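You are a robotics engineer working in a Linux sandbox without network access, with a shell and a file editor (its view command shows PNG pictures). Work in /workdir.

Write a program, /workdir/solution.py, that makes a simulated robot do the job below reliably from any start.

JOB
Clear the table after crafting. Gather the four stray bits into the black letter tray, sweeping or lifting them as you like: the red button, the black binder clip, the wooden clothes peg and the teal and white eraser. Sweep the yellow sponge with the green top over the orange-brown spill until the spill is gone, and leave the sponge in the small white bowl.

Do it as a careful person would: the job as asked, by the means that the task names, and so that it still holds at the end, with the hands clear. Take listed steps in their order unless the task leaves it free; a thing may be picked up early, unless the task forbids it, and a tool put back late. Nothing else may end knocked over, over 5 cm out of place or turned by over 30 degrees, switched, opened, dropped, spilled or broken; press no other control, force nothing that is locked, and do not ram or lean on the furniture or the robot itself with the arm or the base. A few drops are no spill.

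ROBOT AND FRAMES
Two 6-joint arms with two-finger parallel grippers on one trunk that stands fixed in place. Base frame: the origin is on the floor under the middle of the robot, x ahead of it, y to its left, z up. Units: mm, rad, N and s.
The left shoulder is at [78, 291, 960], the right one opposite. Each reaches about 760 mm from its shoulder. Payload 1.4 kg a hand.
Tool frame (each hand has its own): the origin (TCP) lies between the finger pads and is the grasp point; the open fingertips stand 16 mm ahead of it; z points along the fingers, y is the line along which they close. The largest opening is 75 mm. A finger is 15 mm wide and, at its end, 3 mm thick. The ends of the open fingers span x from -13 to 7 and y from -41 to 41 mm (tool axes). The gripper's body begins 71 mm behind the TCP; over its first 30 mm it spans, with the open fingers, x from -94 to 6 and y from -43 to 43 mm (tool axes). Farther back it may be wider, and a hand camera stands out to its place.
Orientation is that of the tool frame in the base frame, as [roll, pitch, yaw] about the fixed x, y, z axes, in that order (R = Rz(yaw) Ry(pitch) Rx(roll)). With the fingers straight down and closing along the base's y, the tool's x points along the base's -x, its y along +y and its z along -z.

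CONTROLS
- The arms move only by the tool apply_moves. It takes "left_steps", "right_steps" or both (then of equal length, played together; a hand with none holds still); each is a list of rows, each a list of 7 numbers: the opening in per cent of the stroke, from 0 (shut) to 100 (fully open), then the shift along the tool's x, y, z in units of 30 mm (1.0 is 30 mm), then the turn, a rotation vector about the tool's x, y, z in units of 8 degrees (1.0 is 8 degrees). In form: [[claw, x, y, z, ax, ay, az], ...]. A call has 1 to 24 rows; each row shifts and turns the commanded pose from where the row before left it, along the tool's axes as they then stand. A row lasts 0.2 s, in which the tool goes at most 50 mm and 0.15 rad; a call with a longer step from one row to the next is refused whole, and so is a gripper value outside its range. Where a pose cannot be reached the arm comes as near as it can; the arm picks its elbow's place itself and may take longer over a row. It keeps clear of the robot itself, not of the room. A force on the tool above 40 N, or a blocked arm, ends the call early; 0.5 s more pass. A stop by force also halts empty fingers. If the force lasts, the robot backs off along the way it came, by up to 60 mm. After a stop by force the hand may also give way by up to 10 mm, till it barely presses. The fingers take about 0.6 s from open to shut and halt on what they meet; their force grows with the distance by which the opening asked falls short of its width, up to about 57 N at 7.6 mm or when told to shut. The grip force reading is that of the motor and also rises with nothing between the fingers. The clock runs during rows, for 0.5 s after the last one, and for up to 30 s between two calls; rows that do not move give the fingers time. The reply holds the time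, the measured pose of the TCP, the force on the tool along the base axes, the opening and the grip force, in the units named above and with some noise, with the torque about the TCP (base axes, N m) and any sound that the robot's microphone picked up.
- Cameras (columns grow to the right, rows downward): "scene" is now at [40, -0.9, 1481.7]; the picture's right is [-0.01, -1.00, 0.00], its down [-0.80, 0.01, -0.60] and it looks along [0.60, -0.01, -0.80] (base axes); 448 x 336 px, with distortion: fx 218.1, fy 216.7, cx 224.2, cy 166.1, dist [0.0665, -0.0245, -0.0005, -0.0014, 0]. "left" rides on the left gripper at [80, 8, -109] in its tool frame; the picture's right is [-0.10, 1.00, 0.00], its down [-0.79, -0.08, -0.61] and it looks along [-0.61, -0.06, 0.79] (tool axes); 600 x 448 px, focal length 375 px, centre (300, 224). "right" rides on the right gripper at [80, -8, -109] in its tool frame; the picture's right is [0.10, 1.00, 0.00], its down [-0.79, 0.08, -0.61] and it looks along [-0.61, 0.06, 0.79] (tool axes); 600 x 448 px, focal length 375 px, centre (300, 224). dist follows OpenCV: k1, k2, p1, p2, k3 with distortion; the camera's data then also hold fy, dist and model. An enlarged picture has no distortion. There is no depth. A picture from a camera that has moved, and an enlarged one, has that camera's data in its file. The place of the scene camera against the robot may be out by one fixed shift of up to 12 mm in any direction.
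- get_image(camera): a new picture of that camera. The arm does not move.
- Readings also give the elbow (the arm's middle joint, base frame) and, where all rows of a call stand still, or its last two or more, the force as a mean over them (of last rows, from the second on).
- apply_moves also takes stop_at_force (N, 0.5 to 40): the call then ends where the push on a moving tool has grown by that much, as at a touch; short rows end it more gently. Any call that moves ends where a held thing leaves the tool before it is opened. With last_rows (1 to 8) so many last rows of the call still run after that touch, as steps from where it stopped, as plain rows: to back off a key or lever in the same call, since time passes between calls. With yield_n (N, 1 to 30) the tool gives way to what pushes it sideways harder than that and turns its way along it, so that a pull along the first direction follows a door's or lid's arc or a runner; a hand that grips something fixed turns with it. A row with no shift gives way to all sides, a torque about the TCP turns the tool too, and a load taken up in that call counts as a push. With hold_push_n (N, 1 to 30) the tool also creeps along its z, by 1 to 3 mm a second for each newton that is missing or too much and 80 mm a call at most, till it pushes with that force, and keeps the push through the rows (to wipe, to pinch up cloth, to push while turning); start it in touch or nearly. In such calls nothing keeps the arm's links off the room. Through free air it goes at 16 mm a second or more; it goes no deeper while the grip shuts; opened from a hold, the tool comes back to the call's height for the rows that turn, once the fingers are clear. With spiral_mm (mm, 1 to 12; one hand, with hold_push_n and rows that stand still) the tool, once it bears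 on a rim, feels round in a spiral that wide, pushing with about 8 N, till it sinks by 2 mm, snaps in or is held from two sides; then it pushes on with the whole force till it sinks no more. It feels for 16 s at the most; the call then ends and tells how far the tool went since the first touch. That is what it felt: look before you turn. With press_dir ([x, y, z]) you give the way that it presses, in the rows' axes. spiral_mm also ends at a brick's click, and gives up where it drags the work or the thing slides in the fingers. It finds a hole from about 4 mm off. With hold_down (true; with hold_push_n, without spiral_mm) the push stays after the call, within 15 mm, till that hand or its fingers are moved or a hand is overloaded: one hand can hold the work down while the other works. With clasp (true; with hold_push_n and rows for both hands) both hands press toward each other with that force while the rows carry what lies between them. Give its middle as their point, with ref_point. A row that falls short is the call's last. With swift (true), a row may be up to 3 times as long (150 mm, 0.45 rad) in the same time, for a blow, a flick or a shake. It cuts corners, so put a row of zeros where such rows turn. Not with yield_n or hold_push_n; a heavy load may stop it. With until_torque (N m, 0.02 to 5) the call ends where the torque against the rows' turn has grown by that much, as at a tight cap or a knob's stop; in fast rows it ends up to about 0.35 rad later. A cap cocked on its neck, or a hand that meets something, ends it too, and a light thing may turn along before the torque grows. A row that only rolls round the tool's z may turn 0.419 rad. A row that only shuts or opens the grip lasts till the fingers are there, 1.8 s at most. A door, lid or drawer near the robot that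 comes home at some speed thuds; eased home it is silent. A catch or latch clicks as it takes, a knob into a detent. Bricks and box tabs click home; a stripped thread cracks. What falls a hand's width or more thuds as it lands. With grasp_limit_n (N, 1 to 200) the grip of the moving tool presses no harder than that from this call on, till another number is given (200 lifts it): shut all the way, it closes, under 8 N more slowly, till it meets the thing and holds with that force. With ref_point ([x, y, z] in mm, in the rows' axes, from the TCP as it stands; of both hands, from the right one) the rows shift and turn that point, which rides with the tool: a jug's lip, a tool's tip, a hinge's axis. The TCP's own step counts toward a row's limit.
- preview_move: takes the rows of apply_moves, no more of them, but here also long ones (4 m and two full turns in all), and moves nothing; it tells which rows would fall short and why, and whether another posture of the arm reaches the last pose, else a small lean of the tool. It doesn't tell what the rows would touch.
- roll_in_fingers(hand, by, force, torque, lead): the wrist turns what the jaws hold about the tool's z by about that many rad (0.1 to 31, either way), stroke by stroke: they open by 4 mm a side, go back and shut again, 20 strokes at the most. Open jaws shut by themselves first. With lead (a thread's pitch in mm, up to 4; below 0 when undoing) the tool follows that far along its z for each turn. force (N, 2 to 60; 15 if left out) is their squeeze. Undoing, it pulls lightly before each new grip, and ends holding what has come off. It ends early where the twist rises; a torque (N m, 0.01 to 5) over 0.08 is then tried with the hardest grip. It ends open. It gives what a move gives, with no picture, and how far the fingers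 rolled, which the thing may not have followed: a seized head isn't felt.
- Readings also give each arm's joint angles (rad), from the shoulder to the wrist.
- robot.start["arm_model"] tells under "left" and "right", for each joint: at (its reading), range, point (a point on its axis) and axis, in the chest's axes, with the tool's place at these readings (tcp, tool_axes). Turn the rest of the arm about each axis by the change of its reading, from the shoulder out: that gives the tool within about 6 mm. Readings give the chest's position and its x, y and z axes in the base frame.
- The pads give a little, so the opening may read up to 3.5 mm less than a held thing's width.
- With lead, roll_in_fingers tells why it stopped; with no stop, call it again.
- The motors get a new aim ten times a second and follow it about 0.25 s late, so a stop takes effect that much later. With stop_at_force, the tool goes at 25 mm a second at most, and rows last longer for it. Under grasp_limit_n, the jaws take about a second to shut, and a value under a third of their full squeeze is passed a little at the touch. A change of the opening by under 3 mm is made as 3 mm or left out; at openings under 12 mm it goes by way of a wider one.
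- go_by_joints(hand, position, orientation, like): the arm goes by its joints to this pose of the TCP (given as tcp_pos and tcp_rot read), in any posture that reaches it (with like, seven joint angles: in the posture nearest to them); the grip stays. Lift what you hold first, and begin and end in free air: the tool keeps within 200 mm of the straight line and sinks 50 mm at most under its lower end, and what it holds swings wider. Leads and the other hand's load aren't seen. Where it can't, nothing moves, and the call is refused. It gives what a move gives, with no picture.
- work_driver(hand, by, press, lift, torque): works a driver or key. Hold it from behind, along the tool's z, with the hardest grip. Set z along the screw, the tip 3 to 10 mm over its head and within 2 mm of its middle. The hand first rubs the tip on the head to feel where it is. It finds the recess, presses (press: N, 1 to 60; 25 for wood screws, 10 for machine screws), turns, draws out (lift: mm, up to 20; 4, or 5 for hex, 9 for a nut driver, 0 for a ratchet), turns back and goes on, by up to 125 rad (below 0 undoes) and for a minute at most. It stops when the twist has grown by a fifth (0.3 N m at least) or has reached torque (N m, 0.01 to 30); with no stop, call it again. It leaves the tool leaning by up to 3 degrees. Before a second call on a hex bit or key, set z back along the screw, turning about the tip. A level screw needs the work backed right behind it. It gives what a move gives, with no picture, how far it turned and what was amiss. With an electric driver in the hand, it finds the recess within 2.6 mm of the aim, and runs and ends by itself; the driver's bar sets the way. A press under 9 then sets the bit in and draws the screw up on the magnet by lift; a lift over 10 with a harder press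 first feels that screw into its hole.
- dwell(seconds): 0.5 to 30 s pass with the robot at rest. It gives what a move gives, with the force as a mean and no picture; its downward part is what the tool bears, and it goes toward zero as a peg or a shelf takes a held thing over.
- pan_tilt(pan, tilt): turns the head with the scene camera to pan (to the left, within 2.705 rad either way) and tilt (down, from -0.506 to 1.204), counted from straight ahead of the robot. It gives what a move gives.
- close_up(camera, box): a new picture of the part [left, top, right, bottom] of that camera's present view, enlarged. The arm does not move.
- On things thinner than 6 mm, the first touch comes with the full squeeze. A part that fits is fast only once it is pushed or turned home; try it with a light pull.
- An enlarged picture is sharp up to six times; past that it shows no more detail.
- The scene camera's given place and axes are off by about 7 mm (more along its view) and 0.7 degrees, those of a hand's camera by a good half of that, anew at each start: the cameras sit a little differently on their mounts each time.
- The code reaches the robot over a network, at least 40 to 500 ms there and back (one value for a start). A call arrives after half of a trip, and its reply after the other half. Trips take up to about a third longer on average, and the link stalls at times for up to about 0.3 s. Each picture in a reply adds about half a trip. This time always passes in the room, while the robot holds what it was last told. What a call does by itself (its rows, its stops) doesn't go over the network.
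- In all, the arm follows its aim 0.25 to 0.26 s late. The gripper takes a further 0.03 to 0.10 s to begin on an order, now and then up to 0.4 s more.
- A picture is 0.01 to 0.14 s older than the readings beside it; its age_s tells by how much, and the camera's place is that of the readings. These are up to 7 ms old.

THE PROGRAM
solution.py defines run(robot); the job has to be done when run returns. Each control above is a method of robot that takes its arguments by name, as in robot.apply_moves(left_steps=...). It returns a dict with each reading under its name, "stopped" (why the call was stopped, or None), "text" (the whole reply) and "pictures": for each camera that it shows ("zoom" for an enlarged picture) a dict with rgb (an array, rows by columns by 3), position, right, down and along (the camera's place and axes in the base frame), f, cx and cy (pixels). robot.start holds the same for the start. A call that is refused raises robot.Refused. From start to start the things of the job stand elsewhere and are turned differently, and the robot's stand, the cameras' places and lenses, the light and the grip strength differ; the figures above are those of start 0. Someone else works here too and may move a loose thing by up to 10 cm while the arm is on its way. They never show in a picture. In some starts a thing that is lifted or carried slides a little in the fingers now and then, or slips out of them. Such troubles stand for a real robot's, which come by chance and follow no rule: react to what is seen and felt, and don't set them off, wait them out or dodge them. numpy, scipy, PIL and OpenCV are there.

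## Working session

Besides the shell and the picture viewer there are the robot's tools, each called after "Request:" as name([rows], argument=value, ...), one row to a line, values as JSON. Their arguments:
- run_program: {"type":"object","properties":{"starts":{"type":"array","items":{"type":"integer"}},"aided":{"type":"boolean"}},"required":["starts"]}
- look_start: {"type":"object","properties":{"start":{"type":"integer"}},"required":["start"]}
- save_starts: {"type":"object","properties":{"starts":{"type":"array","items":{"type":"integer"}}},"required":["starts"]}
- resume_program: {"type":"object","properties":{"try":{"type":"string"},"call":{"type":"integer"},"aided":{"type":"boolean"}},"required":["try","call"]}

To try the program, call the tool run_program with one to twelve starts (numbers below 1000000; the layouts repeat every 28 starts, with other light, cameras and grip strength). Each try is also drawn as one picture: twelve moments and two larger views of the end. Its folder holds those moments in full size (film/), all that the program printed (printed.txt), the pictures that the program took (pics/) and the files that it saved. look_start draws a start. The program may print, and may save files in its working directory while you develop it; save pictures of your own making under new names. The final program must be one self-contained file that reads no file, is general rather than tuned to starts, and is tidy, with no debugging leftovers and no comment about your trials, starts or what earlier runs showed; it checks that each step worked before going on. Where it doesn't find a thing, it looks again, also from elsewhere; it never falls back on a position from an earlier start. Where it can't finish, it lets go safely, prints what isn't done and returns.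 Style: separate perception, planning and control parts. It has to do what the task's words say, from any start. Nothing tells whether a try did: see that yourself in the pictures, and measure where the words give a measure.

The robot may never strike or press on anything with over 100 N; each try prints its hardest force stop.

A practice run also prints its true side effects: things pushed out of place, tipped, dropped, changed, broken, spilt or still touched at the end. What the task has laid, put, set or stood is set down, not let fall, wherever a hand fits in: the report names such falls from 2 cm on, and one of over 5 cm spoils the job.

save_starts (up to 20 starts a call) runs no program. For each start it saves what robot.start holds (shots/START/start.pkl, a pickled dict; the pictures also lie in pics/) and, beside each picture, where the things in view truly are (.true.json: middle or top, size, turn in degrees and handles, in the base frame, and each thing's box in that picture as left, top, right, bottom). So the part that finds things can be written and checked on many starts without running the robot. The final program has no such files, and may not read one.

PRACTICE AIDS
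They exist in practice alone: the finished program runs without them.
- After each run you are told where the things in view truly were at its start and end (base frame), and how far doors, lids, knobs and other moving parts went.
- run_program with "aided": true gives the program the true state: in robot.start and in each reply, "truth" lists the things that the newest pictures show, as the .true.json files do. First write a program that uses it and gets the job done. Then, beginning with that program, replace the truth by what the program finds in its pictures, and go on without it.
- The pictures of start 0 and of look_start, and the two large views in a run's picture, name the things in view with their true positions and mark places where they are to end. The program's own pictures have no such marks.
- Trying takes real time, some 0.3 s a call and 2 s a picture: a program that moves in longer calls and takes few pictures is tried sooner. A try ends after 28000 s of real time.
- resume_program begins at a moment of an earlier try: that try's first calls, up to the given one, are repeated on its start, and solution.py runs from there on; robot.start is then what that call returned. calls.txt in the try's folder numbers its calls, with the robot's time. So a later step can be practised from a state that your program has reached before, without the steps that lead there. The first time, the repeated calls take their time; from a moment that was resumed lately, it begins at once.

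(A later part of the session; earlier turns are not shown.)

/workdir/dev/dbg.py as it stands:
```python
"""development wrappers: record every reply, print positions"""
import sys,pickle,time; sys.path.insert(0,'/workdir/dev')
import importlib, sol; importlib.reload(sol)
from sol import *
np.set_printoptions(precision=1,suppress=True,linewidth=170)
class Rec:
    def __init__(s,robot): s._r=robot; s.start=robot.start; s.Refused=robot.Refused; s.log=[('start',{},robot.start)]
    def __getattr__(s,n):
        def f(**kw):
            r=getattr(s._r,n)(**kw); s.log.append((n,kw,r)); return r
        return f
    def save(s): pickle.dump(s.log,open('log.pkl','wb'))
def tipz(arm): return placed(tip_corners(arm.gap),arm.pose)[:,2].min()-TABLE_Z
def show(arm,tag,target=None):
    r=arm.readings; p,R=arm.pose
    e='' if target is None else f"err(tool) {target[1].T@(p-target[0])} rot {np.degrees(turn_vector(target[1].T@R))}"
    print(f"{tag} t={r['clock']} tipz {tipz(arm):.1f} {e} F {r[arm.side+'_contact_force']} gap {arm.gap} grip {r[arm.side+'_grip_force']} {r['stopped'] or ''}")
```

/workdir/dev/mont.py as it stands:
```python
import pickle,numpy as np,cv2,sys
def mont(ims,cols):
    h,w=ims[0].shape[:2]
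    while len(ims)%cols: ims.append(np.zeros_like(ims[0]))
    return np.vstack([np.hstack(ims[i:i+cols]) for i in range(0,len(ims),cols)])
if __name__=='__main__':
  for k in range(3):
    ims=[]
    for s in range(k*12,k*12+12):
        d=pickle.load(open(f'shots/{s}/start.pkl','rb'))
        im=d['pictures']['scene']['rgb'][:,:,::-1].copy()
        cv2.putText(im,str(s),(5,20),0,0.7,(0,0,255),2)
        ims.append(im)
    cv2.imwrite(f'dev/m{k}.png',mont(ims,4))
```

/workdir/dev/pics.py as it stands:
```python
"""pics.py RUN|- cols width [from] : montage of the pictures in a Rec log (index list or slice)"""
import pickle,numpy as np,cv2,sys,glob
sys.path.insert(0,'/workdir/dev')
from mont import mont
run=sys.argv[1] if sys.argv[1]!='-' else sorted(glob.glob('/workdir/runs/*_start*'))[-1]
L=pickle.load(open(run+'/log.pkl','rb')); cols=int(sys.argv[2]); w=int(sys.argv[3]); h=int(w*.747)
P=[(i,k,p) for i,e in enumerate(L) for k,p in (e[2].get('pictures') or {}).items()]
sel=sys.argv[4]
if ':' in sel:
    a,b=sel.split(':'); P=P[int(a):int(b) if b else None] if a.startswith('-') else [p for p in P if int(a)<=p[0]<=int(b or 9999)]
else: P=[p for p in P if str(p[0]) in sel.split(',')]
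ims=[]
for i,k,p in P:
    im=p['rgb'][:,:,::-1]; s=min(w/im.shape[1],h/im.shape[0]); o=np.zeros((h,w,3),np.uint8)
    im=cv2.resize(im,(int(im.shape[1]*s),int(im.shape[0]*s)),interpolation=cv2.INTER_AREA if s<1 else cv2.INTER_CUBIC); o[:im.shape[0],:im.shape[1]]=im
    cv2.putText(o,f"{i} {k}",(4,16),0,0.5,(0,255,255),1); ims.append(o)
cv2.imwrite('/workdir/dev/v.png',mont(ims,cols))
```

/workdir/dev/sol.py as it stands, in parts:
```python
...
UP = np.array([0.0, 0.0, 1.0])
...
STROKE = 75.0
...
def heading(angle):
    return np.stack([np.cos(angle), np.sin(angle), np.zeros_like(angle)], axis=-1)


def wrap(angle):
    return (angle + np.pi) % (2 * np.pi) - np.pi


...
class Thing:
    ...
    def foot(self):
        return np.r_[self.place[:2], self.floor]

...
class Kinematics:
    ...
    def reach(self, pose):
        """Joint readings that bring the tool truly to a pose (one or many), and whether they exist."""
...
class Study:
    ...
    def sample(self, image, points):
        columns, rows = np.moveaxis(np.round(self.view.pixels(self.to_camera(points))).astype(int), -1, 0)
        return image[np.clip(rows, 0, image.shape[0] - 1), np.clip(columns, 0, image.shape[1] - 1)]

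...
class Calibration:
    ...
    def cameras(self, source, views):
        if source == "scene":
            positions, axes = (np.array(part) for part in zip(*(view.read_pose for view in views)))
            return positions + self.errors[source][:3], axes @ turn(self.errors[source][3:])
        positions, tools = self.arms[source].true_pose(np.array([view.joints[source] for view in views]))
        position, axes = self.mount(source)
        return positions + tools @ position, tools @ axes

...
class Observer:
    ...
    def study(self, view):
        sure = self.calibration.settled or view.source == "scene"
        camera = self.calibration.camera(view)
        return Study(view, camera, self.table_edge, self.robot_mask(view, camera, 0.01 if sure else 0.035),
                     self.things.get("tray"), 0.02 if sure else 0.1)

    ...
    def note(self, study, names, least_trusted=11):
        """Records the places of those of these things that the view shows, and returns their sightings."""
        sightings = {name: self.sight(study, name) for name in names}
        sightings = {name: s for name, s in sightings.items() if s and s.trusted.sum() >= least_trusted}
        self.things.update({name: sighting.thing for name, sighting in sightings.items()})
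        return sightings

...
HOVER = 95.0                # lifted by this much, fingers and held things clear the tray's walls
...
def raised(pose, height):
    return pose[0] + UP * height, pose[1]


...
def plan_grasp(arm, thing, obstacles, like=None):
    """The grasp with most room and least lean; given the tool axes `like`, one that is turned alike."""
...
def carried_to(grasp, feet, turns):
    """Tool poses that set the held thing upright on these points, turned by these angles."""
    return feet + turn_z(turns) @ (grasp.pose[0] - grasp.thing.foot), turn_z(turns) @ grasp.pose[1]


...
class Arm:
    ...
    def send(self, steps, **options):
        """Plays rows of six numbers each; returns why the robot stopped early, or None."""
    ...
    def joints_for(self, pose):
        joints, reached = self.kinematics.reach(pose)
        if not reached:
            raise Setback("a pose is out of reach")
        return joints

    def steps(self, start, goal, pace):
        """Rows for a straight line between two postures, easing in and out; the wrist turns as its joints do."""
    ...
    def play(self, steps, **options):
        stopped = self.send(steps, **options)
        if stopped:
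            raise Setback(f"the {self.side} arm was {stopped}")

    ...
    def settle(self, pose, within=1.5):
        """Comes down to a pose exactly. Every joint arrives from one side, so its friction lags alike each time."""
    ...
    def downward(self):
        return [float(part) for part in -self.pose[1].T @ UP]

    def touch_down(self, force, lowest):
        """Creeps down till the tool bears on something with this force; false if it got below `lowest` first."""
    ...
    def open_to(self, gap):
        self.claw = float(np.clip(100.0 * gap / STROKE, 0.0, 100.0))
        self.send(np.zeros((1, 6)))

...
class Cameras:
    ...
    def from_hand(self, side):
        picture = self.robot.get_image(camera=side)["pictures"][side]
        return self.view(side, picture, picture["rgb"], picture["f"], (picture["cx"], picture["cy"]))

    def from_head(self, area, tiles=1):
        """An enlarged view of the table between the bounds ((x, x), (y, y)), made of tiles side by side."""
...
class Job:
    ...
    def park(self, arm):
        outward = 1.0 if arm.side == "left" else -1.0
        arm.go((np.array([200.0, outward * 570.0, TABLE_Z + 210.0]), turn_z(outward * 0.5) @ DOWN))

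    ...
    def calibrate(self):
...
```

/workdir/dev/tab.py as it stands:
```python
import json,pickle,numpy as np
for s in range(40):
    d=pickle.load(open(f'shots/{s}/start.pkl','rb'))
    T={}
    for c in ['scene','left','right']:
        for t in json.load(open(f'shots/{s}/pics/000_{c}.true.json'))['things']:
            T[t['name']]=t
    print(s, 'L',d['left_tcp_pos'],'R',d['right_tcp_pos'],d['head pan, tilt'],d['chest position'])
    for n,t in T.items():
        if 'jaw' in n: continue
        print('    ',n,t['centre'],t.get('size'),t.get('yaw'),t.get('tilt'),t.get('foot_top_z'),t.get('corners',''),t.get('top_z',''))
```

View /workdir/dev/v.png

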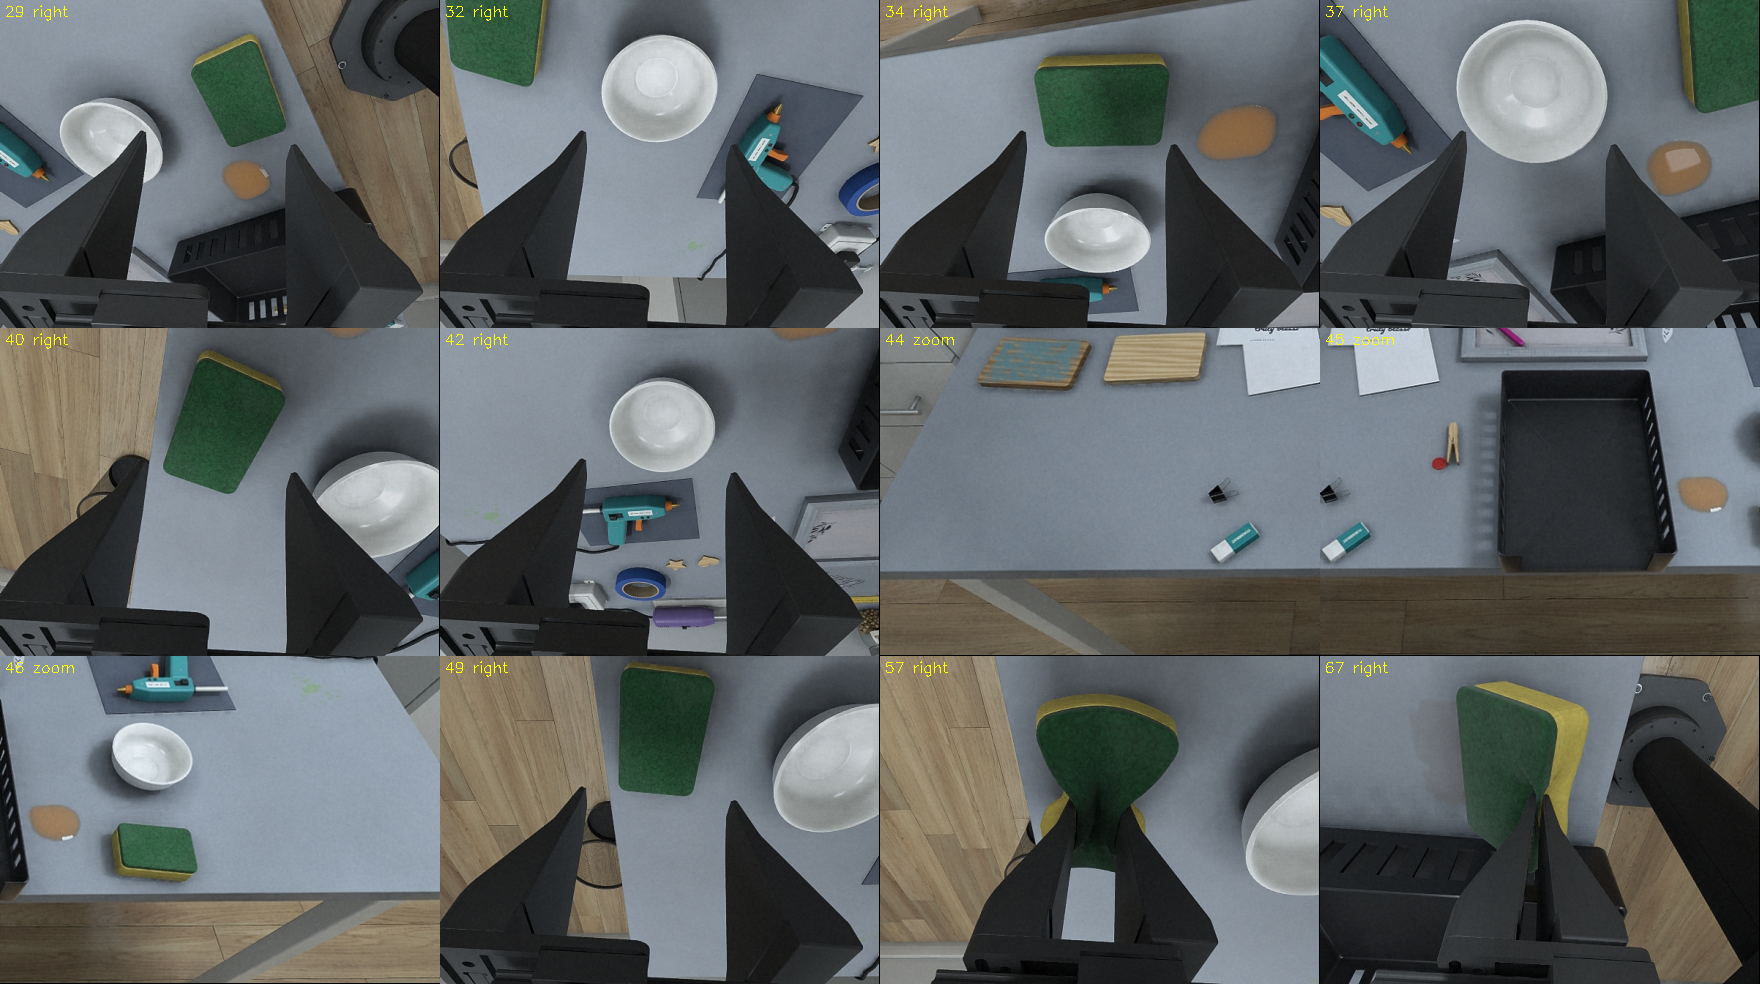

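```bash
cd /workdir/dev; python - <<'E'
import pickle,numpy as np
L=pickle.load(open('/workdir/runs/011_start1/log.pkl','rb'))
for i in range(54,67):
    n,kw,r=L[i]
    if n!='apply_moves': continue
    print(i,r['clock'],len(kw['right_steps']),np.round(np.sum(kw['right_steps'],0)[1:4]*30),r['right_tcp_pos'],r['right_joint angles'],r['right_contact_force'],r['right_torque'],r['right_finger_gap'],[l for l in r['text'].split('\n') if not l.startswith(('left_','right_','clock','chest','head'))])
E
```

```text
54 99.6 2 [0. 0. 0.] [391.9, -361.5, 790.2] [-0.314, 0.578, 0.0, 1.883, 0.763, 1.562, 1.325] [1.2, 0.6, 4.1] [-0.16, -0.07, 0.01] 26.8 ["right joints allow a turn about the tool's z of: [0.698, -3.491]"]
55 100.9 2 [  1.  -2. -30.] [387.6, -360.1, 810.2] [-0.312, 0.541, 0.0, 1.852, 0.855, 1.564, 1.325] [5.1, -2.0, -2.5] [0.05, 0.06, -0.01] 23.8 ["right joints allow a turn about the tool's z of: [0.698, -3.491]"]
56 101.9 1 [ -1.   4. -10.] [392.0, -362.2, 820.5] [-0.316, 0.517, 0.0, 1.84, 0.871, 1.564, 1.326] [3.5, -0.8, -2.9] [0.02, 0.02, 0.03] 22.1 ["right joints allow a turn about the tool's z of: [0.698, -3.491]"]
58 107.6 24 [-32.  89.  -5.] [486.6, -285.6, 827.2] [0.094, 0.92, 0.0, 1.11, 1.173, 1.571, -0.621] [5.6, 0.3, 0.3] [-0.05, 0.07, -0.05] 4.2 ["right joints allow a turn about the tool's z of: [2.793, -1.396]"]
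59 110.8 13 [-40. -18.  -3.] [519.4, -258.4, 826.0] [0.187, 0.951, 0.0, 1.054, 1.206, 1.578, -1.422] [-7.7, -2.4, -0.5] [0.0, -0.04, -0.04] 4.2 ["right joints allow a turn about the tool's z of: [3.491, -0.524]"]
60 112.4 5 [-3. -0. 29.] [518.0, -255.8, 804.8] [0.194, 0.97, 0.0, 1.105, 1.138, 1.576, -1.421] [2.6, -0.7, 2.1] [-0.02, 0.03, 0.0] 3.8 ["right joints allow a turn about the tool's z of: [3.491, -0.524]"]
61 113.2 1 [0. 0. 8.] [515.6, -256.1, 797.5] [0.194, 0.991, 0.0, 1.094, 1.145, 1.576, -1.415] [-5.1, -1.2, 3.5] [0.08, -0.1, 0.03] 3.8 ["right joints allow a turn about the tool's z of: [3.491, -0.524]"]
62 114.8 5 [0. 0. 0.] [515.8, -256.1, 796.8] [0.194, 0.991, 0.0, 1.098, 1.14, 1.576, -1.415] [-1.3, -0.5, 4.6] [0.1, -0.03, 0.02] 3.8 ["right joints allow a turn about the tool's z of: [3.491, -0.524]"]
63 118.1 13 [ -3. 120.   9.] [451.9, -252.7, 783.2] [0.25, 0.611, 0.0, 1.868, 0.538, 1.618, -1.386] [7.8, -0.2, 5.5] [0.08, -0.24, 0.1] 3.9 ["right joints allow a turn about the tool's z of: [3.491, -0.524]"]
64 119.7 5 [  3.  53. -49.] [351.9, -262.1, 815.5] [0.253, 0.555, 0.0, 1.841, 1.031, 1.531, -1.356] [2.2, -0.5, -1.1] [0.0, -0.1, 0.12] 3.8 ["right joints allow a turn about the tool's z of: [3.491, -0.698]"]
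65 120.7 2 [ -3. -40. -24.] [387.7, -257.3, 827.2] [0.255, 0.499, 0.0, 1.838, 0.916, 1.562, -1.347] [-2.1, -0.4, -0.9] [0.02, 0.01, -0.02] 3.6 ["right joints allow a turn about the tool's z of: [3.491, -0.698]"]
66 121.5 1 [ 0. -8. -3.] [395.4, -257.9, 829.1] [0.251, 0.497, 0.0, 1.829, 0.902, 1.571, -1.353] [3.3, 1.8, -2.1] [-0.02, 0.05, 0.01] 3.6 ["right joints allow a turn about the tool's z of: [3.491, -0.524]"]
```

```bash
cat > /workdir/solution.py <<'E'
import sys; sys.path.insert(0,'/workdir/dev')
from dbg import *
def run(robot):
    rec=Rec(robot)
    try: go(rec)
    finally: rec.save()
def go(robot):
    job=Job(robot); job.calibrate(); ob=job.observer
    name='sponge'; arm=job.arms['right']; K=arm.kinematics
    obst=lambda:[t for n,t in job.things.items() if n!=name]
    g=plan_grasp(K,job.things[name],obst()); arm.open_to(g.opening)
    arm.go(raised(g.pose,HOVER)); old=job.things[name].place
    s=ob.note(ob.study(job.cameras.from_hand(arm.side)),[name])
    g=plan_grasp(K,job.things[name],obst(),like=g.pose[1]); g.pose=raised(g.pose,-3)
    arm.settle(raised(g.pose,34))
    arm.go(g.pose,10,within=3); show(arm,'h0',g.pose)
    for w in (55,48,42): arm.open_to(w); show(arm,'grip',g.pose)
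    g.pose=arm.pose
    arm.go(raised(g.pose,30),25); show(arm,'up'); robot.get_image(camera='right')
    spill=job.spill; c=spill.mean(0); tray=job.things['tray']; way=heading(tray.yaw)*np.sign(np.cos(tray.yaw))
    area=((c[0]-130,c[0]+130),(c[1]-150,c[1]+110))
    yaw=np.arctan2(-g.pose[1][0,1],g.pose[1][1,1]); d=wrap(np.arctan2(way[1],way[0])-np.pi/2-yaw)
    at=lambda p:carried_to(g,p,np.array(d))
    if not all(K.reach(raised(at(p),30))[1] for p in (c+way*65,c-way*55)): d=wrap(d+np.pi)
    print('turn',d)
    away=at(c+[-30,-130,0])
    for force,sg in ((1,1),(1,-1),(2,1),(3,-1)):
        a,b=at(c+sg*way*60),at(c-sg*way*60)
        arm.go(raised(a,30)); arm.go(raised(a,8),10); arm.touch_down(force,a[0][2]-15); show(arm,'touch',a)
        arm.play(arm.steps(arm.joints,arm.joints_for((np.r_[b[0][:2],arm.pose[0][2]],b[1])),12),hold_push_n=force,press_dir=arm.downward()); show(arm,'wiped',b)
        robot.get_image(camera='right'); arm.go(raised(arm.pose,40),25,within=99); show(arm,'lifted',b); arm.go(raised(away,60))
        st=ob.study(job.cameras.from_head(area)); col=st.sample(st.relative,spill)
        print(force,'tint',np.percentile(col[:,0]-col[:,2],[10,50,90,99])*100)
    bowl=job.things['bowl']
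    for d in np.array([0,.5,-.5,1,-1,1.5,-1.5,2,-2,2.5,-2.5,3]):
        pose=carried_to(g,bowl.foot+UP*40,np.array(d))
        if K.reach(raised(pose,40))[1]: break
    else: print('no vertical reach'); return
    arm.go(raised(away,85)); arm.go(raised(pose,40)); arm.settle(raised(pose,14)); show(arm,'over',raised(pose,14))
    for f in (2,5):
        arm.touch_down(f,pose[0][2]-40); show(arm,'in bowl',pose)
    robot.get_image(camera='right')
    arm.open_to(STROKE); arm.go(raised(pose,40),20); robot.get_image(camera='right'); job.park(arm)
    job.cameras.from_head(((bowl.foot[0]-80,bowl.foot[0]+120),(bowl.foot[1]-120,bowl.foot[1]+80)))
E
```

```text
(no output)
```

Request:
run_program(starts=[1], aided=true)

```text
start 1: the program crashed; ended at 99 s after 55 calls; force stops 0; side effects: sponge is still touched; picture: runs/012_start1/film.png
truly, at the start (base frame, mm): button middle [503.0, 125.0, 762.0], turned 96.0 degrees; letter tray middle [477.0, -76.0, 792.0], turned -90.0 degrees; binder clip middle [455.0, 271.0, 772.0], turned 126.0 degrees; clothes peg middle [536.0, 102.0, 765.0], turned 3.0 degrees; eraser middle [375.0, 239.0, 766.0], turned 131.0 degrees; sponge middle [393.0, -370.0, 776.0]; small bowl middle [537.0, -395.0, 783.0], turned 80.0 degrees; binder clip jaw middle [443.0, 269.0, 772.0], turned to -0.0 degrees (shut 0.0, open 40.0)
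truly, at the end (base frame, mm): button middle [503.0, 125.0, 762.0], turned 96.0 degrees; letter tray middle [477.0, -76.0, 792.0], turned -90.0 degrees; binder clip middle [455.0, 271.0, 772.0], turned 126.0 degrees; clothes peg middle [536.0, 102.0, 765.0], turned 3.0 degrees; eraser middle [375.0, 239.0, 766.0], turned 131.0 degrees; sponge middle [388.0, -370.0, 798.0]; small bowl middle [537.0, -395.0, 783.0], turned 80.0 degrees; glue gun switch middle [685.0, -490.0, 792.0], slid to 0.0 (shut 0.0, open 8.0); hot glue gun middle [720.0, -455.0, 775.0], turned -90.0 degrees; loaded glue stick middle [685.0, -523.0, 776.0], slid to 0.0 (shut 0.0, open 50.0); glue gun trigger middle [720.0, -458.0, 775.0], slid to -0.0 (shut 0.0, open 12.0); silicone glue mat middle [725.0, -470.0, 761.0], turned -88.0 degrees; small leaf transfer middle [782.0, -244.0, 760.0], its own corners [[746.0, -239.0, 760.0], [769.0, -255.0, 760.0], [796.0, -254.0, 760.0], [818.0, -236.0, 760.0]], 100% lying open; small leaf backing paper middle [782.0, -244.0, 760.0], its own corners [[746.0, -239.0, 760.0], [769.0, -255.0, 760.0], [796.0, -254.0, 760.0], [818.0, -236.0, 760.0]], 100% lying open; binder clip jaw middle [443.0, 269.0, 772.0], turned to -0.0 degrees (shut 0.0, open 40.0)
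truly, parts that move: binder clip jaw turns from 0 (shut) to 40 (open) degrees: -0 at the start, -0 to -0 on the way, -0 at the end; clothes peg jaw turns from 0 (shut) to 22 (open) degrees: -0 at the start, -0 to -0 on the way, -0 at the end; glue gun switch slides from 0 (shut) to 8 (open) mm: 0 at the start, 0 to 0 on the way, 0 at the end; loaded glue stick slides from 0 (shut) to 50 (open) mm: 0 at the start, 0 to 0 on the way, 0 at the end; glue gun trigger slides from 0 (shut) to 12 (open) mm: -0 at the start, -0 to -0 on the way, -0 at the end
h0 t=94.8 tipz 5.7 err(tool) [-1.   0.8  0.3] rot [-0.   0.2  0.1] F [-0.2, -1.4, 2.9] gap 75.0 grip 0.0 
grip t=95.9 tipz 5.4 err(tool) [-0.8  1.1  0.6] rot [-0.   0.1  0. ] F [-1.0, -0.7, 3.1] gap 53.9 grip 4.6 stopped in row 1 (right hand): the held thing left the tool; the commanded pose is now the measured one
grip t=96.8 tipz 5.6 err(tool) [-0.5  1.   0.4] rot [-0.   0.2  0.1] F [-0.3, 0.1, -0.1] gap 49.2 grip 6.1 stopped in row 1 (right hand): the held thing left the tool; the commanded pose is now the measured one
grip t=97.9 tipz 5.7 err(tool) [-0.8  0.9  0.3] rot [-0.   0.3  0.1] F [0.7, 0.1, 0.1] gap 42.9 grip 11.0 stopped in row 1 (right hand): the held thing left the tool; the commanded pose is now the measured one
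Traceback (most recent call last):
  File "solution.py", line 5, in run
    try: go(rec)
         ~~^^^^^
  File "solution.py", line 19, in go
    arm.go(raised(g.pose,30),25); show(arm,'up'); robot.get_image(camera='right')
    ~~~~~~^^^^^^^^^^^^^^^^^^^^^^
  File "/workdir/dev/sol.py", line 892, in go
    self.play(self.steps(self.joints, goal, pace))
    ~~~~~~~~~^^^^^^^^^^^^^^^^^^^^^^^^^^^^^^^^^^^^^
  File "/workdir/dev/sol.py", line 884, in play
    raise Setback(f"the {self.side} arm was {stopped}")
sol.Setback: the right arm was stopped in row 2 (right hand): the held thing left the tool; the commanded pose is now the measured one
```

```bash
cd /workdir/dev; python pics.py - 4 440 -12:; cut -c1-200 $(ls -d ../runs/*_start1 | tail -1)/printed.txt | head -16
```

```text
h0 t=94.8 tipz 5.7 err(tool) [-1.   0.8  0.3] rot [-0.   0.2  0.1] F [-0.2, -1.4, 2.9] gap 75.0 grip 0.0 
grip t=95.9 tipz 5.4 err(tool) [-0.8  1.1  0.6] rot [-0.   0.1  0. ] F [-1.0, -0.7, 3.1] gap 53.9 grip 4.6 stopped in row 1 (right hand): the held thing left the tool; the commanded pose is now the me
grip t=96.8 tipz 5.6 err(tool) [-0.5  1.   0.4] rot [-0.   0.2  0.1] F [-0.3, 0.1, -0.1] gap 49.2 grip 6.1 stopped in row 1 (right hand): the held thing left the tool; the commanded pose is now the me
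grip t=97.9 tipz 5.7 err(tool) [-0.8  0.9  0.3] rot [-0.   0.3  0.1] F [0.7, 0.1, 0.1] gap 42.9 grip 11.0 stopped in row 1 (right hand): the held thing left the tool; the commanded pose is now the mea
Traceback (most recent call last):
  File "solution.py", line 5, in run
    try: go(rec)
         ~~^^^^^
  File "solution.py", line 19, in go
    arm.go(raised(g.pose,30),25); show(arm,'up'); robot.get_image(camera='right')
    ~~~~~~^^^^^^^^^^^^^^^^^^^^^^
  File "/workdir/dev/sol.py", line 892, in go
```

View /workdir/dev/v.png

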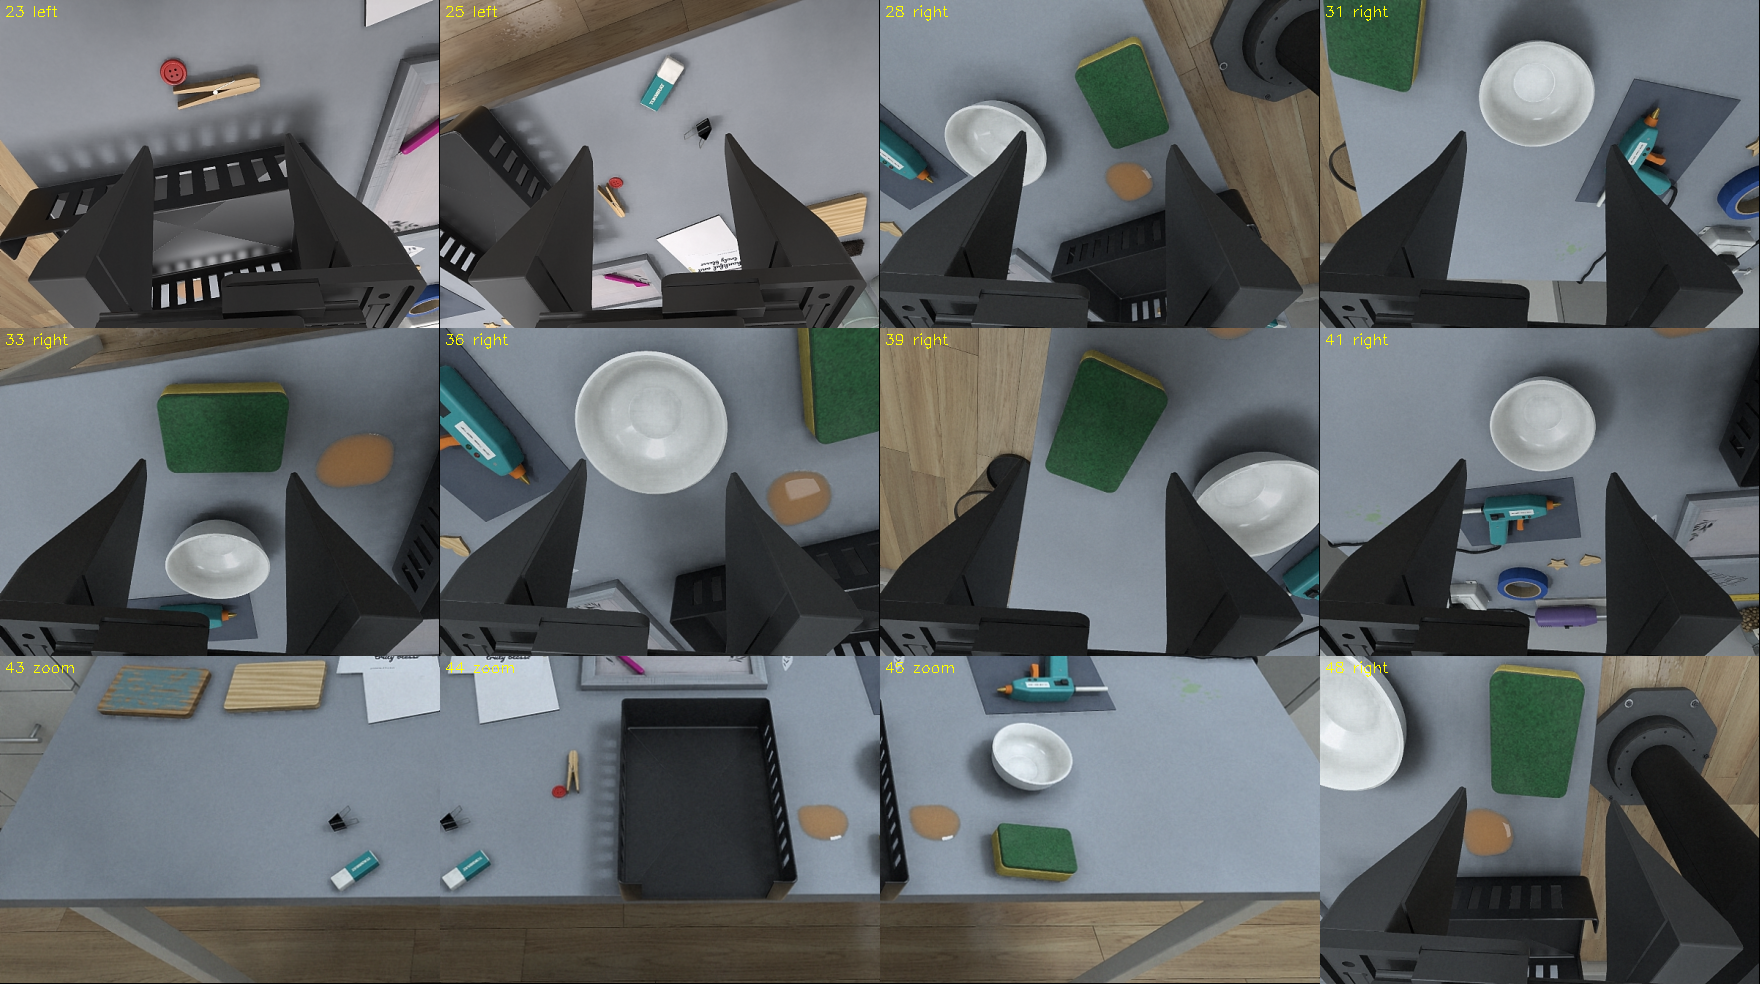

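```bash
cd /workdir/dev; python - <<'E'
import pickle,numpy as np
L=pickle.load(open('/workdir/runs/012_start1/log.pkl','rb'))
for i in range(52,len(L)):
    n,kw,r=L[i]; print(i,r['clock'],r['right_finger_gap'],r['right_grip_force'],r['right_tcp_pos'])
E
python - <<'E'
s=open('/workdir/solution.py').read()
s=s.replace("""    for w in (55,48,42): arm.open_to(w); show(arm,'grip',g.pose)
""","""    arm.claw=40.; arm.send(np.zeros((1,6)),grasp_limit_n=9); show(arm,'grip',g.pose); arm.send(np.zeros((5,6))); show(arm,'grip',g.pose)
    def play(steps,**o):
        st=arm.send(steps,**o)
        if st: show(arm,'!! %d rows'%len(steps))
    arm.play=play
""")
open('/workdir/solution.py','w').write(s)
E
```

```text
52 95.9 53.9 4.6 [392.6, -366.3, 783.8]
53 96.8 49.2 6.1 [392.7, -366.6, 784.0]
54 97.9 42.9 11.0 [392.8, -366.4, 784.1]
55 99.3 42.1 6.9 [389.9, -366.9, 807.7]
```

Request:
run_program(starts=[1], aided=true)

```text
start 1: the program ran to its end; ended at 203 s after 127 calls; force stops 0; side effects: none; picture: runs/013_start1/film.png
truly, at the start (base frame, mm): button middle [503.0, 125.0, 762.0], turned 96.0 degrees; letter tray middle [477.0, -76.0, 792.0], turned -90.0 degrees; binder clip middle [455.0, 271.0, 772.0], turned 126.0 degrees; clothes peg middle [536.0, 102.0, 765.0], turned 3.0 degrees; eraser middle [375.0, 239.0, 766.0], turned 131.0 degrees; sponge middle [393.0, -370.0, 776.0]; small bowl middle [537.0, -395.0, 783.0], turned 80.0 degrees; binder clip jaw middle [443.0, 269.0, 772.0], turned to -0.0 degrees (shut 0.0, open 40.0)
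truly, at the end (base frame, mm): button middle [503.0, 125.0, 762.0], turned 96.0 degrees; letter tray middle [477.0, -76.0, 792.0], turned -90.0 degrees; binder clip middle [455.0, 271.0, 772.0], turned 126.0 degrees; clothes peg middle [536.0, 102.0, 765.0], turned 3.0 degrees; eraser middle [375.0, 239.0, 766.0], turned 131.0 degrees; sponge middle [543.0, -399.0, 818.0]; small bowl middle [536.0, -395.0, 783.0], turned 79.0 degrees; binder clip jaw middle [443.0, 269.0, 772.0], turned to -0.0 degrees (shut 0.0, open 40.0)
truly, parts that move: binder clip jaw turns from 0 (shut) to 40 (open) degrees: -0 at the start, -0 to -0 on the way, -0 at the end; clothes peg jaw turns from 0 (shut) to 22 (open) degrees: -0 at the start, -0 to -0 on the way, -0 at the end; glue gun switch slides from 0 (shut) to 8 (open) mm: 0 at the start, 0 to 0 on the way, 0 at the end; loaded glue stick slides from 0 (shut) to 50 (open) mm: 0 at the start, 0 to 0 on the way, 0 at the end; glue gun trigger slides from 0 (shut) to 12 (open) mm: -0 at the start, -0 to -0 on the way, -0 at the end
h0 t=95.7 tipz 4.9 err(tool) [ 0.2 -0.5  0.7] rot [0.5 0.1 0.1] F [-0.9, -0.3, 2.1] gap 75.0 grip 0.1 
grip t=98.1 tipz 3.5 err(tool) [-0.7 -0.5  2.2] rot [0.6 0.1 0.3] F [2.2, -0.6, 1.0] gap 51.4 grip 6.2 
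grip t=99.8 tipz 3.6 err(tool) [ 0.4 -0.7  2.1] rot [0.6 0.1 0.3] F [-0.7, -0.4, 2.2] gap 51.4 grip 6.2 
up t=102.1 tipz 33.1  F [1.3, 0.4, -3.4] gap 48.4 grip 6.4 
turn 0.10912001659192416
touch t=109.5 tipz 6.2 err(tool) [ 0.1  1.7 -2.3] rot [-0.5 -0.  -0.1] F [-0.3, -0.5, 3.1] gap 48.4 grip 6.6 
wiped t=113.6 tipz -3.7 err(tool) [ 1.7 33.6  4.2] rot [-7.3  0.3  0.8] F [7.8, -0.6, 3.6] gap 48.4 grip 5.3 
lifted t=114.7 tipz 15.0 err(tool) [  1.7  -3.4 -12.3] rot [2.1 0.1 0.6] F [-3.2, -0.9, -1.2] gap 48.4 grip 6.2 
1 tint [3.2 4.6 6.  6.9]
touch t=126.9 tipz 2.9 err(tool) [ 0.1 -0.   0.9] rot [-0.2 -0.2  0.2] F [0.2, -0.2, 4.1] gap 48.4 grip 6.1 
wiped t=130.9 tipz 1.7 err(tool) [  1.4 -11.6   1.1] rot [ 2.   0.2 -0.4] F [-7.7, -0.2, 4.8] gap 48.4 grip 6.1 
lifted t=132.1 tipz 20.7 err(tool) [  1.2 -10.  -17.9] rot [ 2.2  0.1 -0.4] F [-4.2, -0.5, -2.0] gap 48.4 grip 6.1 
1 tint [-0.5  0.5  1.5  2.2]
touch t=143.0 tipz 3.2 err(tool) [1.1 3.5 0.7] rot [-0.8 -0.1  0.1] F [0.2, 0.1, 4.4] gap 48.6 grip 6.1 
wiped t=147.0 tipz -5.4 err(tool) [ 1.2 52.2  4.5] rot [-11.1   0.6   1.1] F [7.9, -1.5, 5.2] gap 43.4 grip 6.2 
lifted t=148.2 tipz 6.5 err(tool) [ 0.8 -2.3 -3.8] rot [2.2 0.2 0.5] F [-1.1, -0.3, -3.0] gap 43.6 grip 7.3 
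2 tint [-1.  -0.   0.9  1.6]
touch t=157.4 tipz 0.8 err(tool) [0.3 0.7 3.1] rot [-0.6  0.   0.3] F [-0.2, 0.5, 4.6] gap 43.8 grip 8.5 
wiped t=161.3 tipz -2.2 err(tool) [  1.1 -18.1   4.7] rot [ 3.3  0.2 -0.7] F [-7.7, -0.6, 4.7] gap 40.8 grip 8.4 
lifted t=162.4 tipz 15.7 err(tool) [  1.5 -12.9 -13.1] rot [ 2.9  0.3 -0.3] F [0.6, 0.5, -2.0] gap 40.6 grip 8.1 
3 tint [-1.  -0.   0.9  1.8]
over t=176.0 tipz 60.7 err(tool) [ 0.4  2.8 -2.8] rot [-0.7  0.   0.1] F [-8.2, 1.6, 0.8] gap 40.6 grip 8.2 
in bowl t=185.7 tipz 32.1 err(tool) [ 2.   4.  11.4] rot [-1.6  0.5  0. ] F [-2.1, -1.0, 3.3] gap 40.6 grip 7.7 
in bowl t=193.7 tipz 15.2 err(tool) [ 4.4  6.1 27.8] rot [-2.6  1.4 -0. ] F [-0.8, -0.5, 6.2] gap 40.8 grip 8.8
```

```bash
cd /workdir/dev; python pics.py - 4 440 -12:; cut -c1-170 $(ls -d ../runs/*_start1 | tail -1)/printed.txt | head -14
```

```text
h0 t=95.7 tipz 4.9 err(tool) [ 0.2 -0.5  0.7] rot [0.5 0.1 0.1] F [-0.9, -0.3, 2.1] gap 75.0 grip 0.1 
grip t=98.1 tipz 3.5 err(tool) [-0.7 -0.5  2.2] rot [0.6 0.1 0.3] F [2.2, -0.6, 1.0] gap 51.4 grip 6.2 
grip t=99.8 tipz 3.6 err(tool) [ 0.4 -0.7  2.1] rot [0.6 0.1 0.3] F [-0.7, -0.4, 2.2] gap 51.4 grip 6.2 
up t=102.1 tipz 33.1  F [1.3, 0.4, -3.4] gap 48.4 grip 6.4 
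turn 0.10912001659192416
touch t=109.5 tipz 6.2 err(tool) [ 0.1  1.7 -2.3] rot [-0.5 -0.  -0.1] F [-0.3, -0.5, 3.1] gap 48.4 grip 6.6 
wiped t=113.6 tipz -3.7 err(tool) [ 1.7 33.6  4.2] rot [-7.3  0.3  0.8] F [7.8, -0.6, 3.6] gap 48.4 grip 5.3 
lifted t=114.7 tipz 15.0 err(tool) [  1.7  -3.4 -12.3] rot [2.1 0.1 0.6] F [-3.2, -0.9, -1.2] gap 48.4 grip 6.2 
1 tint [3.2 4.6 6.  6.9]
touch t=126.9 tipz 2.9 err(tool) [ 0.1 -0.   0.9] rot [-0.2 -0.2  0.2] F [0.2, -0.2, 4.1] gap 48.4 grip 6.1 
wiped t=130.9 tipz 1.7 err(tool) [  1.4 -11.6   1.1] rot [ 2.   0.2 -0.4] F [-7.7, -0.2, 4.8] gap 48.4 grip 6.1 
lifted t=132.1 tipz 20.7 err(tool) [  1.2 -10.  -17.9] rot [ 2.2  0.1 -0.4] F [-4.2, -0.5, -2.0] gap 48.4 grip 6.1 
1 tint [-0.5  0.5  1.5  2.2]
touch t=143.0 tipz 3.2 err(tool) [1.1 3.5 0.7] rot [-0.8 -0.1  0.1] F [0.2, 0.1, 4.4] gap 48.6 grip 6.1 
```

View /workdir/dev/v.png

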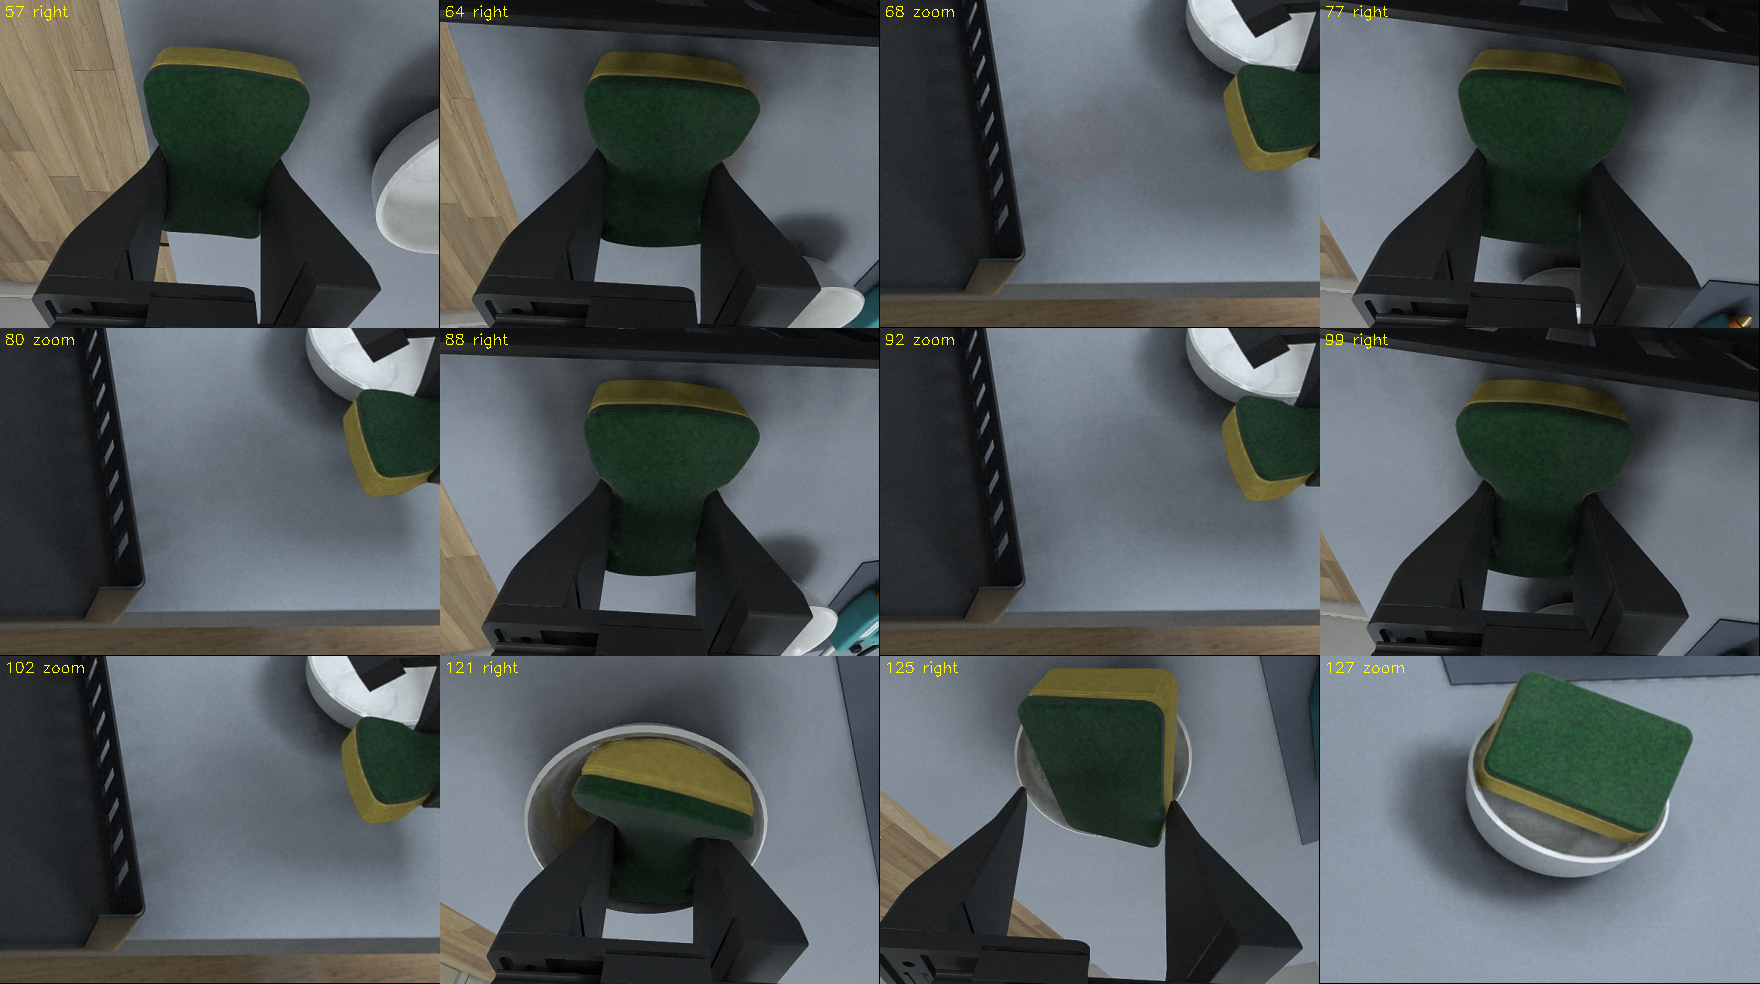

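```bash
cd /workdir; grep -il goal start0/pics/* shots/0/* shots/0/pics/* 2>/dev/null | head; python dev/tab.py 2>/dev/null | cut -c1-190 | head -30; python - <<'E'
import pickle
L=pickle.load(open('/workdir/runs/013_start1/log.pkl','rb'))
for i in (57,64,121,125,127):
    for t in L[i][2]['truth']:
        if t['name'] in('sponge',): print(i,t)
for i in range(108,126):
    n,kw,r=L[i]
    if n=='apply_moves': print(i,r['clock'],r['right_tcp_pos'],r['right_tcp_rot'],r['right_finger_gap'],r['right_grip_force'],kw.get('hold_push_n'))
E
```

```text
shots/0/start.pkl
0 L [299.0, 147.5, 1017.0] R [257.5, -93.5, 1016.4] [-0.01, 0.93] [0.2, 0.0, 960.1]
     button [384.0, 273.0, 762.0] [22.0, 21.0, 4.0] -130.0 0 [760.0, 764.0]  
     letter tray [490.0, 0.0, 792.0] [220.0, 300.0, 65.0] -90.0 0 [760.0, 825.0]  
     binder clip [481.0, 316.0, 772.0] [35.0, 13.0, 25.0] -79.0 0 [760.0, 785.0]  
     clothes peg [576.0, 182.0, 765.0] [72.0, 8.0, 10.0] 148.0 0 [760.0, 770.0]  
     eraser [448.0, 246.0, 766.0] [62.0, 22.0, 12.0] 110.0 0 [760.0, 772.0]  
     sponge [433.0, -357.0, 776.0] None None None None [[483.0, -378.0, 763.0], [433.0, -303.0, 763.0], [383.0, -337.0, 763.0], [433.0, -411.0, 777.0]] 792.0
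     small bowl [569.0, -405.0, 783.0] [110.0, 107.0, 46.0] 102.0 0 [760.0, 806.0]  
1 L [277.2, 444.0, 1013.8] R [278.6, -179.5, 1017.0] [-0.038, 1.157] [-0.0, -0.0, 960.0]
     button [503.0, 125.0, 762.0] [22.0, 21.0, 4.0] 96.0 0 [760.0, 764.0]  
     letter tray [477.0, -76.0, 792.0] [220.0, 300.0, 65.0] -90.0 0 [760.0, 825.0]  
     binder clip [455.0, 271.0, 772.0] [35.0, 13.0, 25.0] 126.0 0 [760.0, 785.0]  
     clothes peg [536.0, 102.0, 765.0] [72.0, 8.0, 10.0] 3.0 0 [760.0, 770.0]  
     eraser [375.0, 239.0, 766.0] [62.0, 22.0, 12.0] 131.0 0 [760.0, 772.0]  
     sponge [393.0, -370.0, 776.0] None None None None [[428.0, -329.0, 763.0], [368.0, -322.0, 777.0], [358.0, -411.0, 789.0], [417.0, -418.0, 763.0]] 792.0
     small bowl [537.0, -395.0, 783.0] [110.0, 107.0, 46.0] 80.0 0 [760.0, 806.0]  
2 L [258.4, 470.3, 1015.5] R [301.7, -140.2, 1016.7] [0.019, 1.052] [-0.0, 0.1, 959.9]
     button [446.0, 178.0, 762.0] [22.0, 21.0, 4.0] -61.0 0 [760.0, 764.0]  
     letter tray [491.0, 25.0, 792.0] [220.0, 300.0, 65.0] 95.0 0 [760.0, 825.0]  
     binder clip [475.0, 221.0, 772.0] [35.0, 13.0, 25.0] 15.0 0 [760.0, 785.0]  
     clothes peg [543.0, 272.0, 765.0] [72.0, 8.0, 10.0] 108.0 0 [760.0, 770.0]  
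     eraser [397.0, 385.0, 766.0] [62.0, 22.0, 12.0] -10.0 0 [760.0, 772.0]  
     sponge [417.0, -404.0, 776.0] None None None None [[459.0, -370.0, 763.0], [401.0, -352.0, 763.0], [375.0, -438.0, 777.0], [432.0, -456.0, 763.0]] 792.0
     small bowl [565.0, -339.0, 783.0] [110.0, 107.0, 46.0] 63.0 0 [760.0, 806.0]  
3 L [275.4, 451.5, 1014.9] R [250.9, -105.3, 1016.0] [-0.03, 1.04] [-0.0, -0.1, 960.0]
     button [488.0, 140.0, 762.0] [22.0, 21.0, 4.0] 65.0 0 [760.0, 764.0]  
     letter tray [490.0, 0.0, 792.0] [220.0, 300.0, 65.0] -90.0 0 [760.0, 825.0]  
     binder clip [356.0, 204.0, 772.0] [35.0, 13.0, 25.0] -46.0 0 [760.0, 785.0]  
     eraser [447.0, 297.0, 766.0] [62.0, 22.0, 12.0] 166.0 0 [760.0, 772.0]  
     sponge [454.0, -443.0, 776.0] None None None None [[488.0, -401.0, 763.0], [429.0, -396.0, 763.0], [420.0, -485.0, 777.0], [479.0, -491.0, 763.0]] 792.0
57 {'name': 'sponge', 'centre': [391.0, -370.0, 803.0], 'corners': [[427.0, -330.0, 791.0], [366.0, -322.0, 791.0], [355.0, -409.0, 790.0], [417.0, -417.0, 790.0]], 'top_z': 820.0}
64 {'name': 'sponge', 'centre': [425.0, -257.0, 776.0], 'corners': [[455.0, -301.0, 765.0], [457.0, -213.0, 766.0], [395.0, -212.0, 788.0], [393.0, -299.0, 785.0]], 'top_z': 794.0}
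121 {'name': 'sponge', 'centre': [543.0, -396.0, 797.0], 'corners': [[588.0, -388.0, 809.0], [543.0, -347.0, 810.0], [496.0, -412.0, 801.0], [543.0, -443.0, 804.0]], 'top_z': 830.0}
125 {'name': 'sponge', 'centre': [545.0, -387.0, 824.0], 'corners': [[591.0, -357.0, 834.0], [530.0, -335.0, 836.0], [500.0, -417.0, 813.0], [562.0, -439.0, 812.0]], 'top_z': 857.0}
127 {'name': 'sponge', 'centre': [543.0, -399.0, 818.0], 'corners': [[593.0, -375.0, 819.0], [536.0, -344.0, 819.0], [494.0, -423.0, 817.0], [551.0, -454.0, 817.0]], 'top_z': 845.0}
108 173.9 [535.4, -386.3, 831.4] [-3.04, 0.024, 1.012] 40.6 8.3 None
109 176.0 [539.7, -387.7, 836.8] [-3.058, 0.024, 1.007] 40.6 8.2 None
110 177.6 [539.4, -387.1, 825.4] [-3.061, 0.023, 1.007] 40.6 8.7 2
111 179.2 [539.5, -386.9, 819.8] [-3.065, 0.021, 1.007] 40.6 8.5 2
112 180.8 [539.5, -386.9, 816.3] [-3.07, 0.021, 1.007] 40.6 7.9 2
113 182.4 [540.0, -386.9, 812.4] [-3.072, 0.019, 1.007] 40.6 8.0 2
114 184.0 [539.9, -386.7, 809.7] [-3.072, 0.017, 1.007] 40.6 8.4 2
115 185.7 [540.4, -386.7, 808.3] [-3.075, 0.016, 1.007] 40.6 7.7 2
116 187.3 [540.9, -386.6, 803.0] [-3.08, 0.012, 1.007] 40.6 8.1 5
117 188.9 [541.7, -386.0, 799.7] [-3.084, 0.008, 1.007] 40.6 8.6 5
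118 190.5 [542.0, -386.0, 796.9] [-3.087, 0.007, 1.007] 40.8 8.1 5
119 192.1 [542.7, -385.6, 793.0] [-3.091, 0.002, 1.007] 40.8 7.8 5
120 193.7 [542.8, -385.7, 791.5] [-3.093, 0.002, 1.007] 40.8 8.8 5
122 194.9 [541.8, -385.0, 791.0] [-3.091, -0.002, 1.009] 72.1 0.3 None
123 196.7 [529.3, -385.1, 830.9] [-2.992, 0.052, 1.005] 74.8 0.1 None
124 197.7 [536.7, -386.4, 854.9] [-3.033, 0.039, 1.007] 74.8 0.1 None
```

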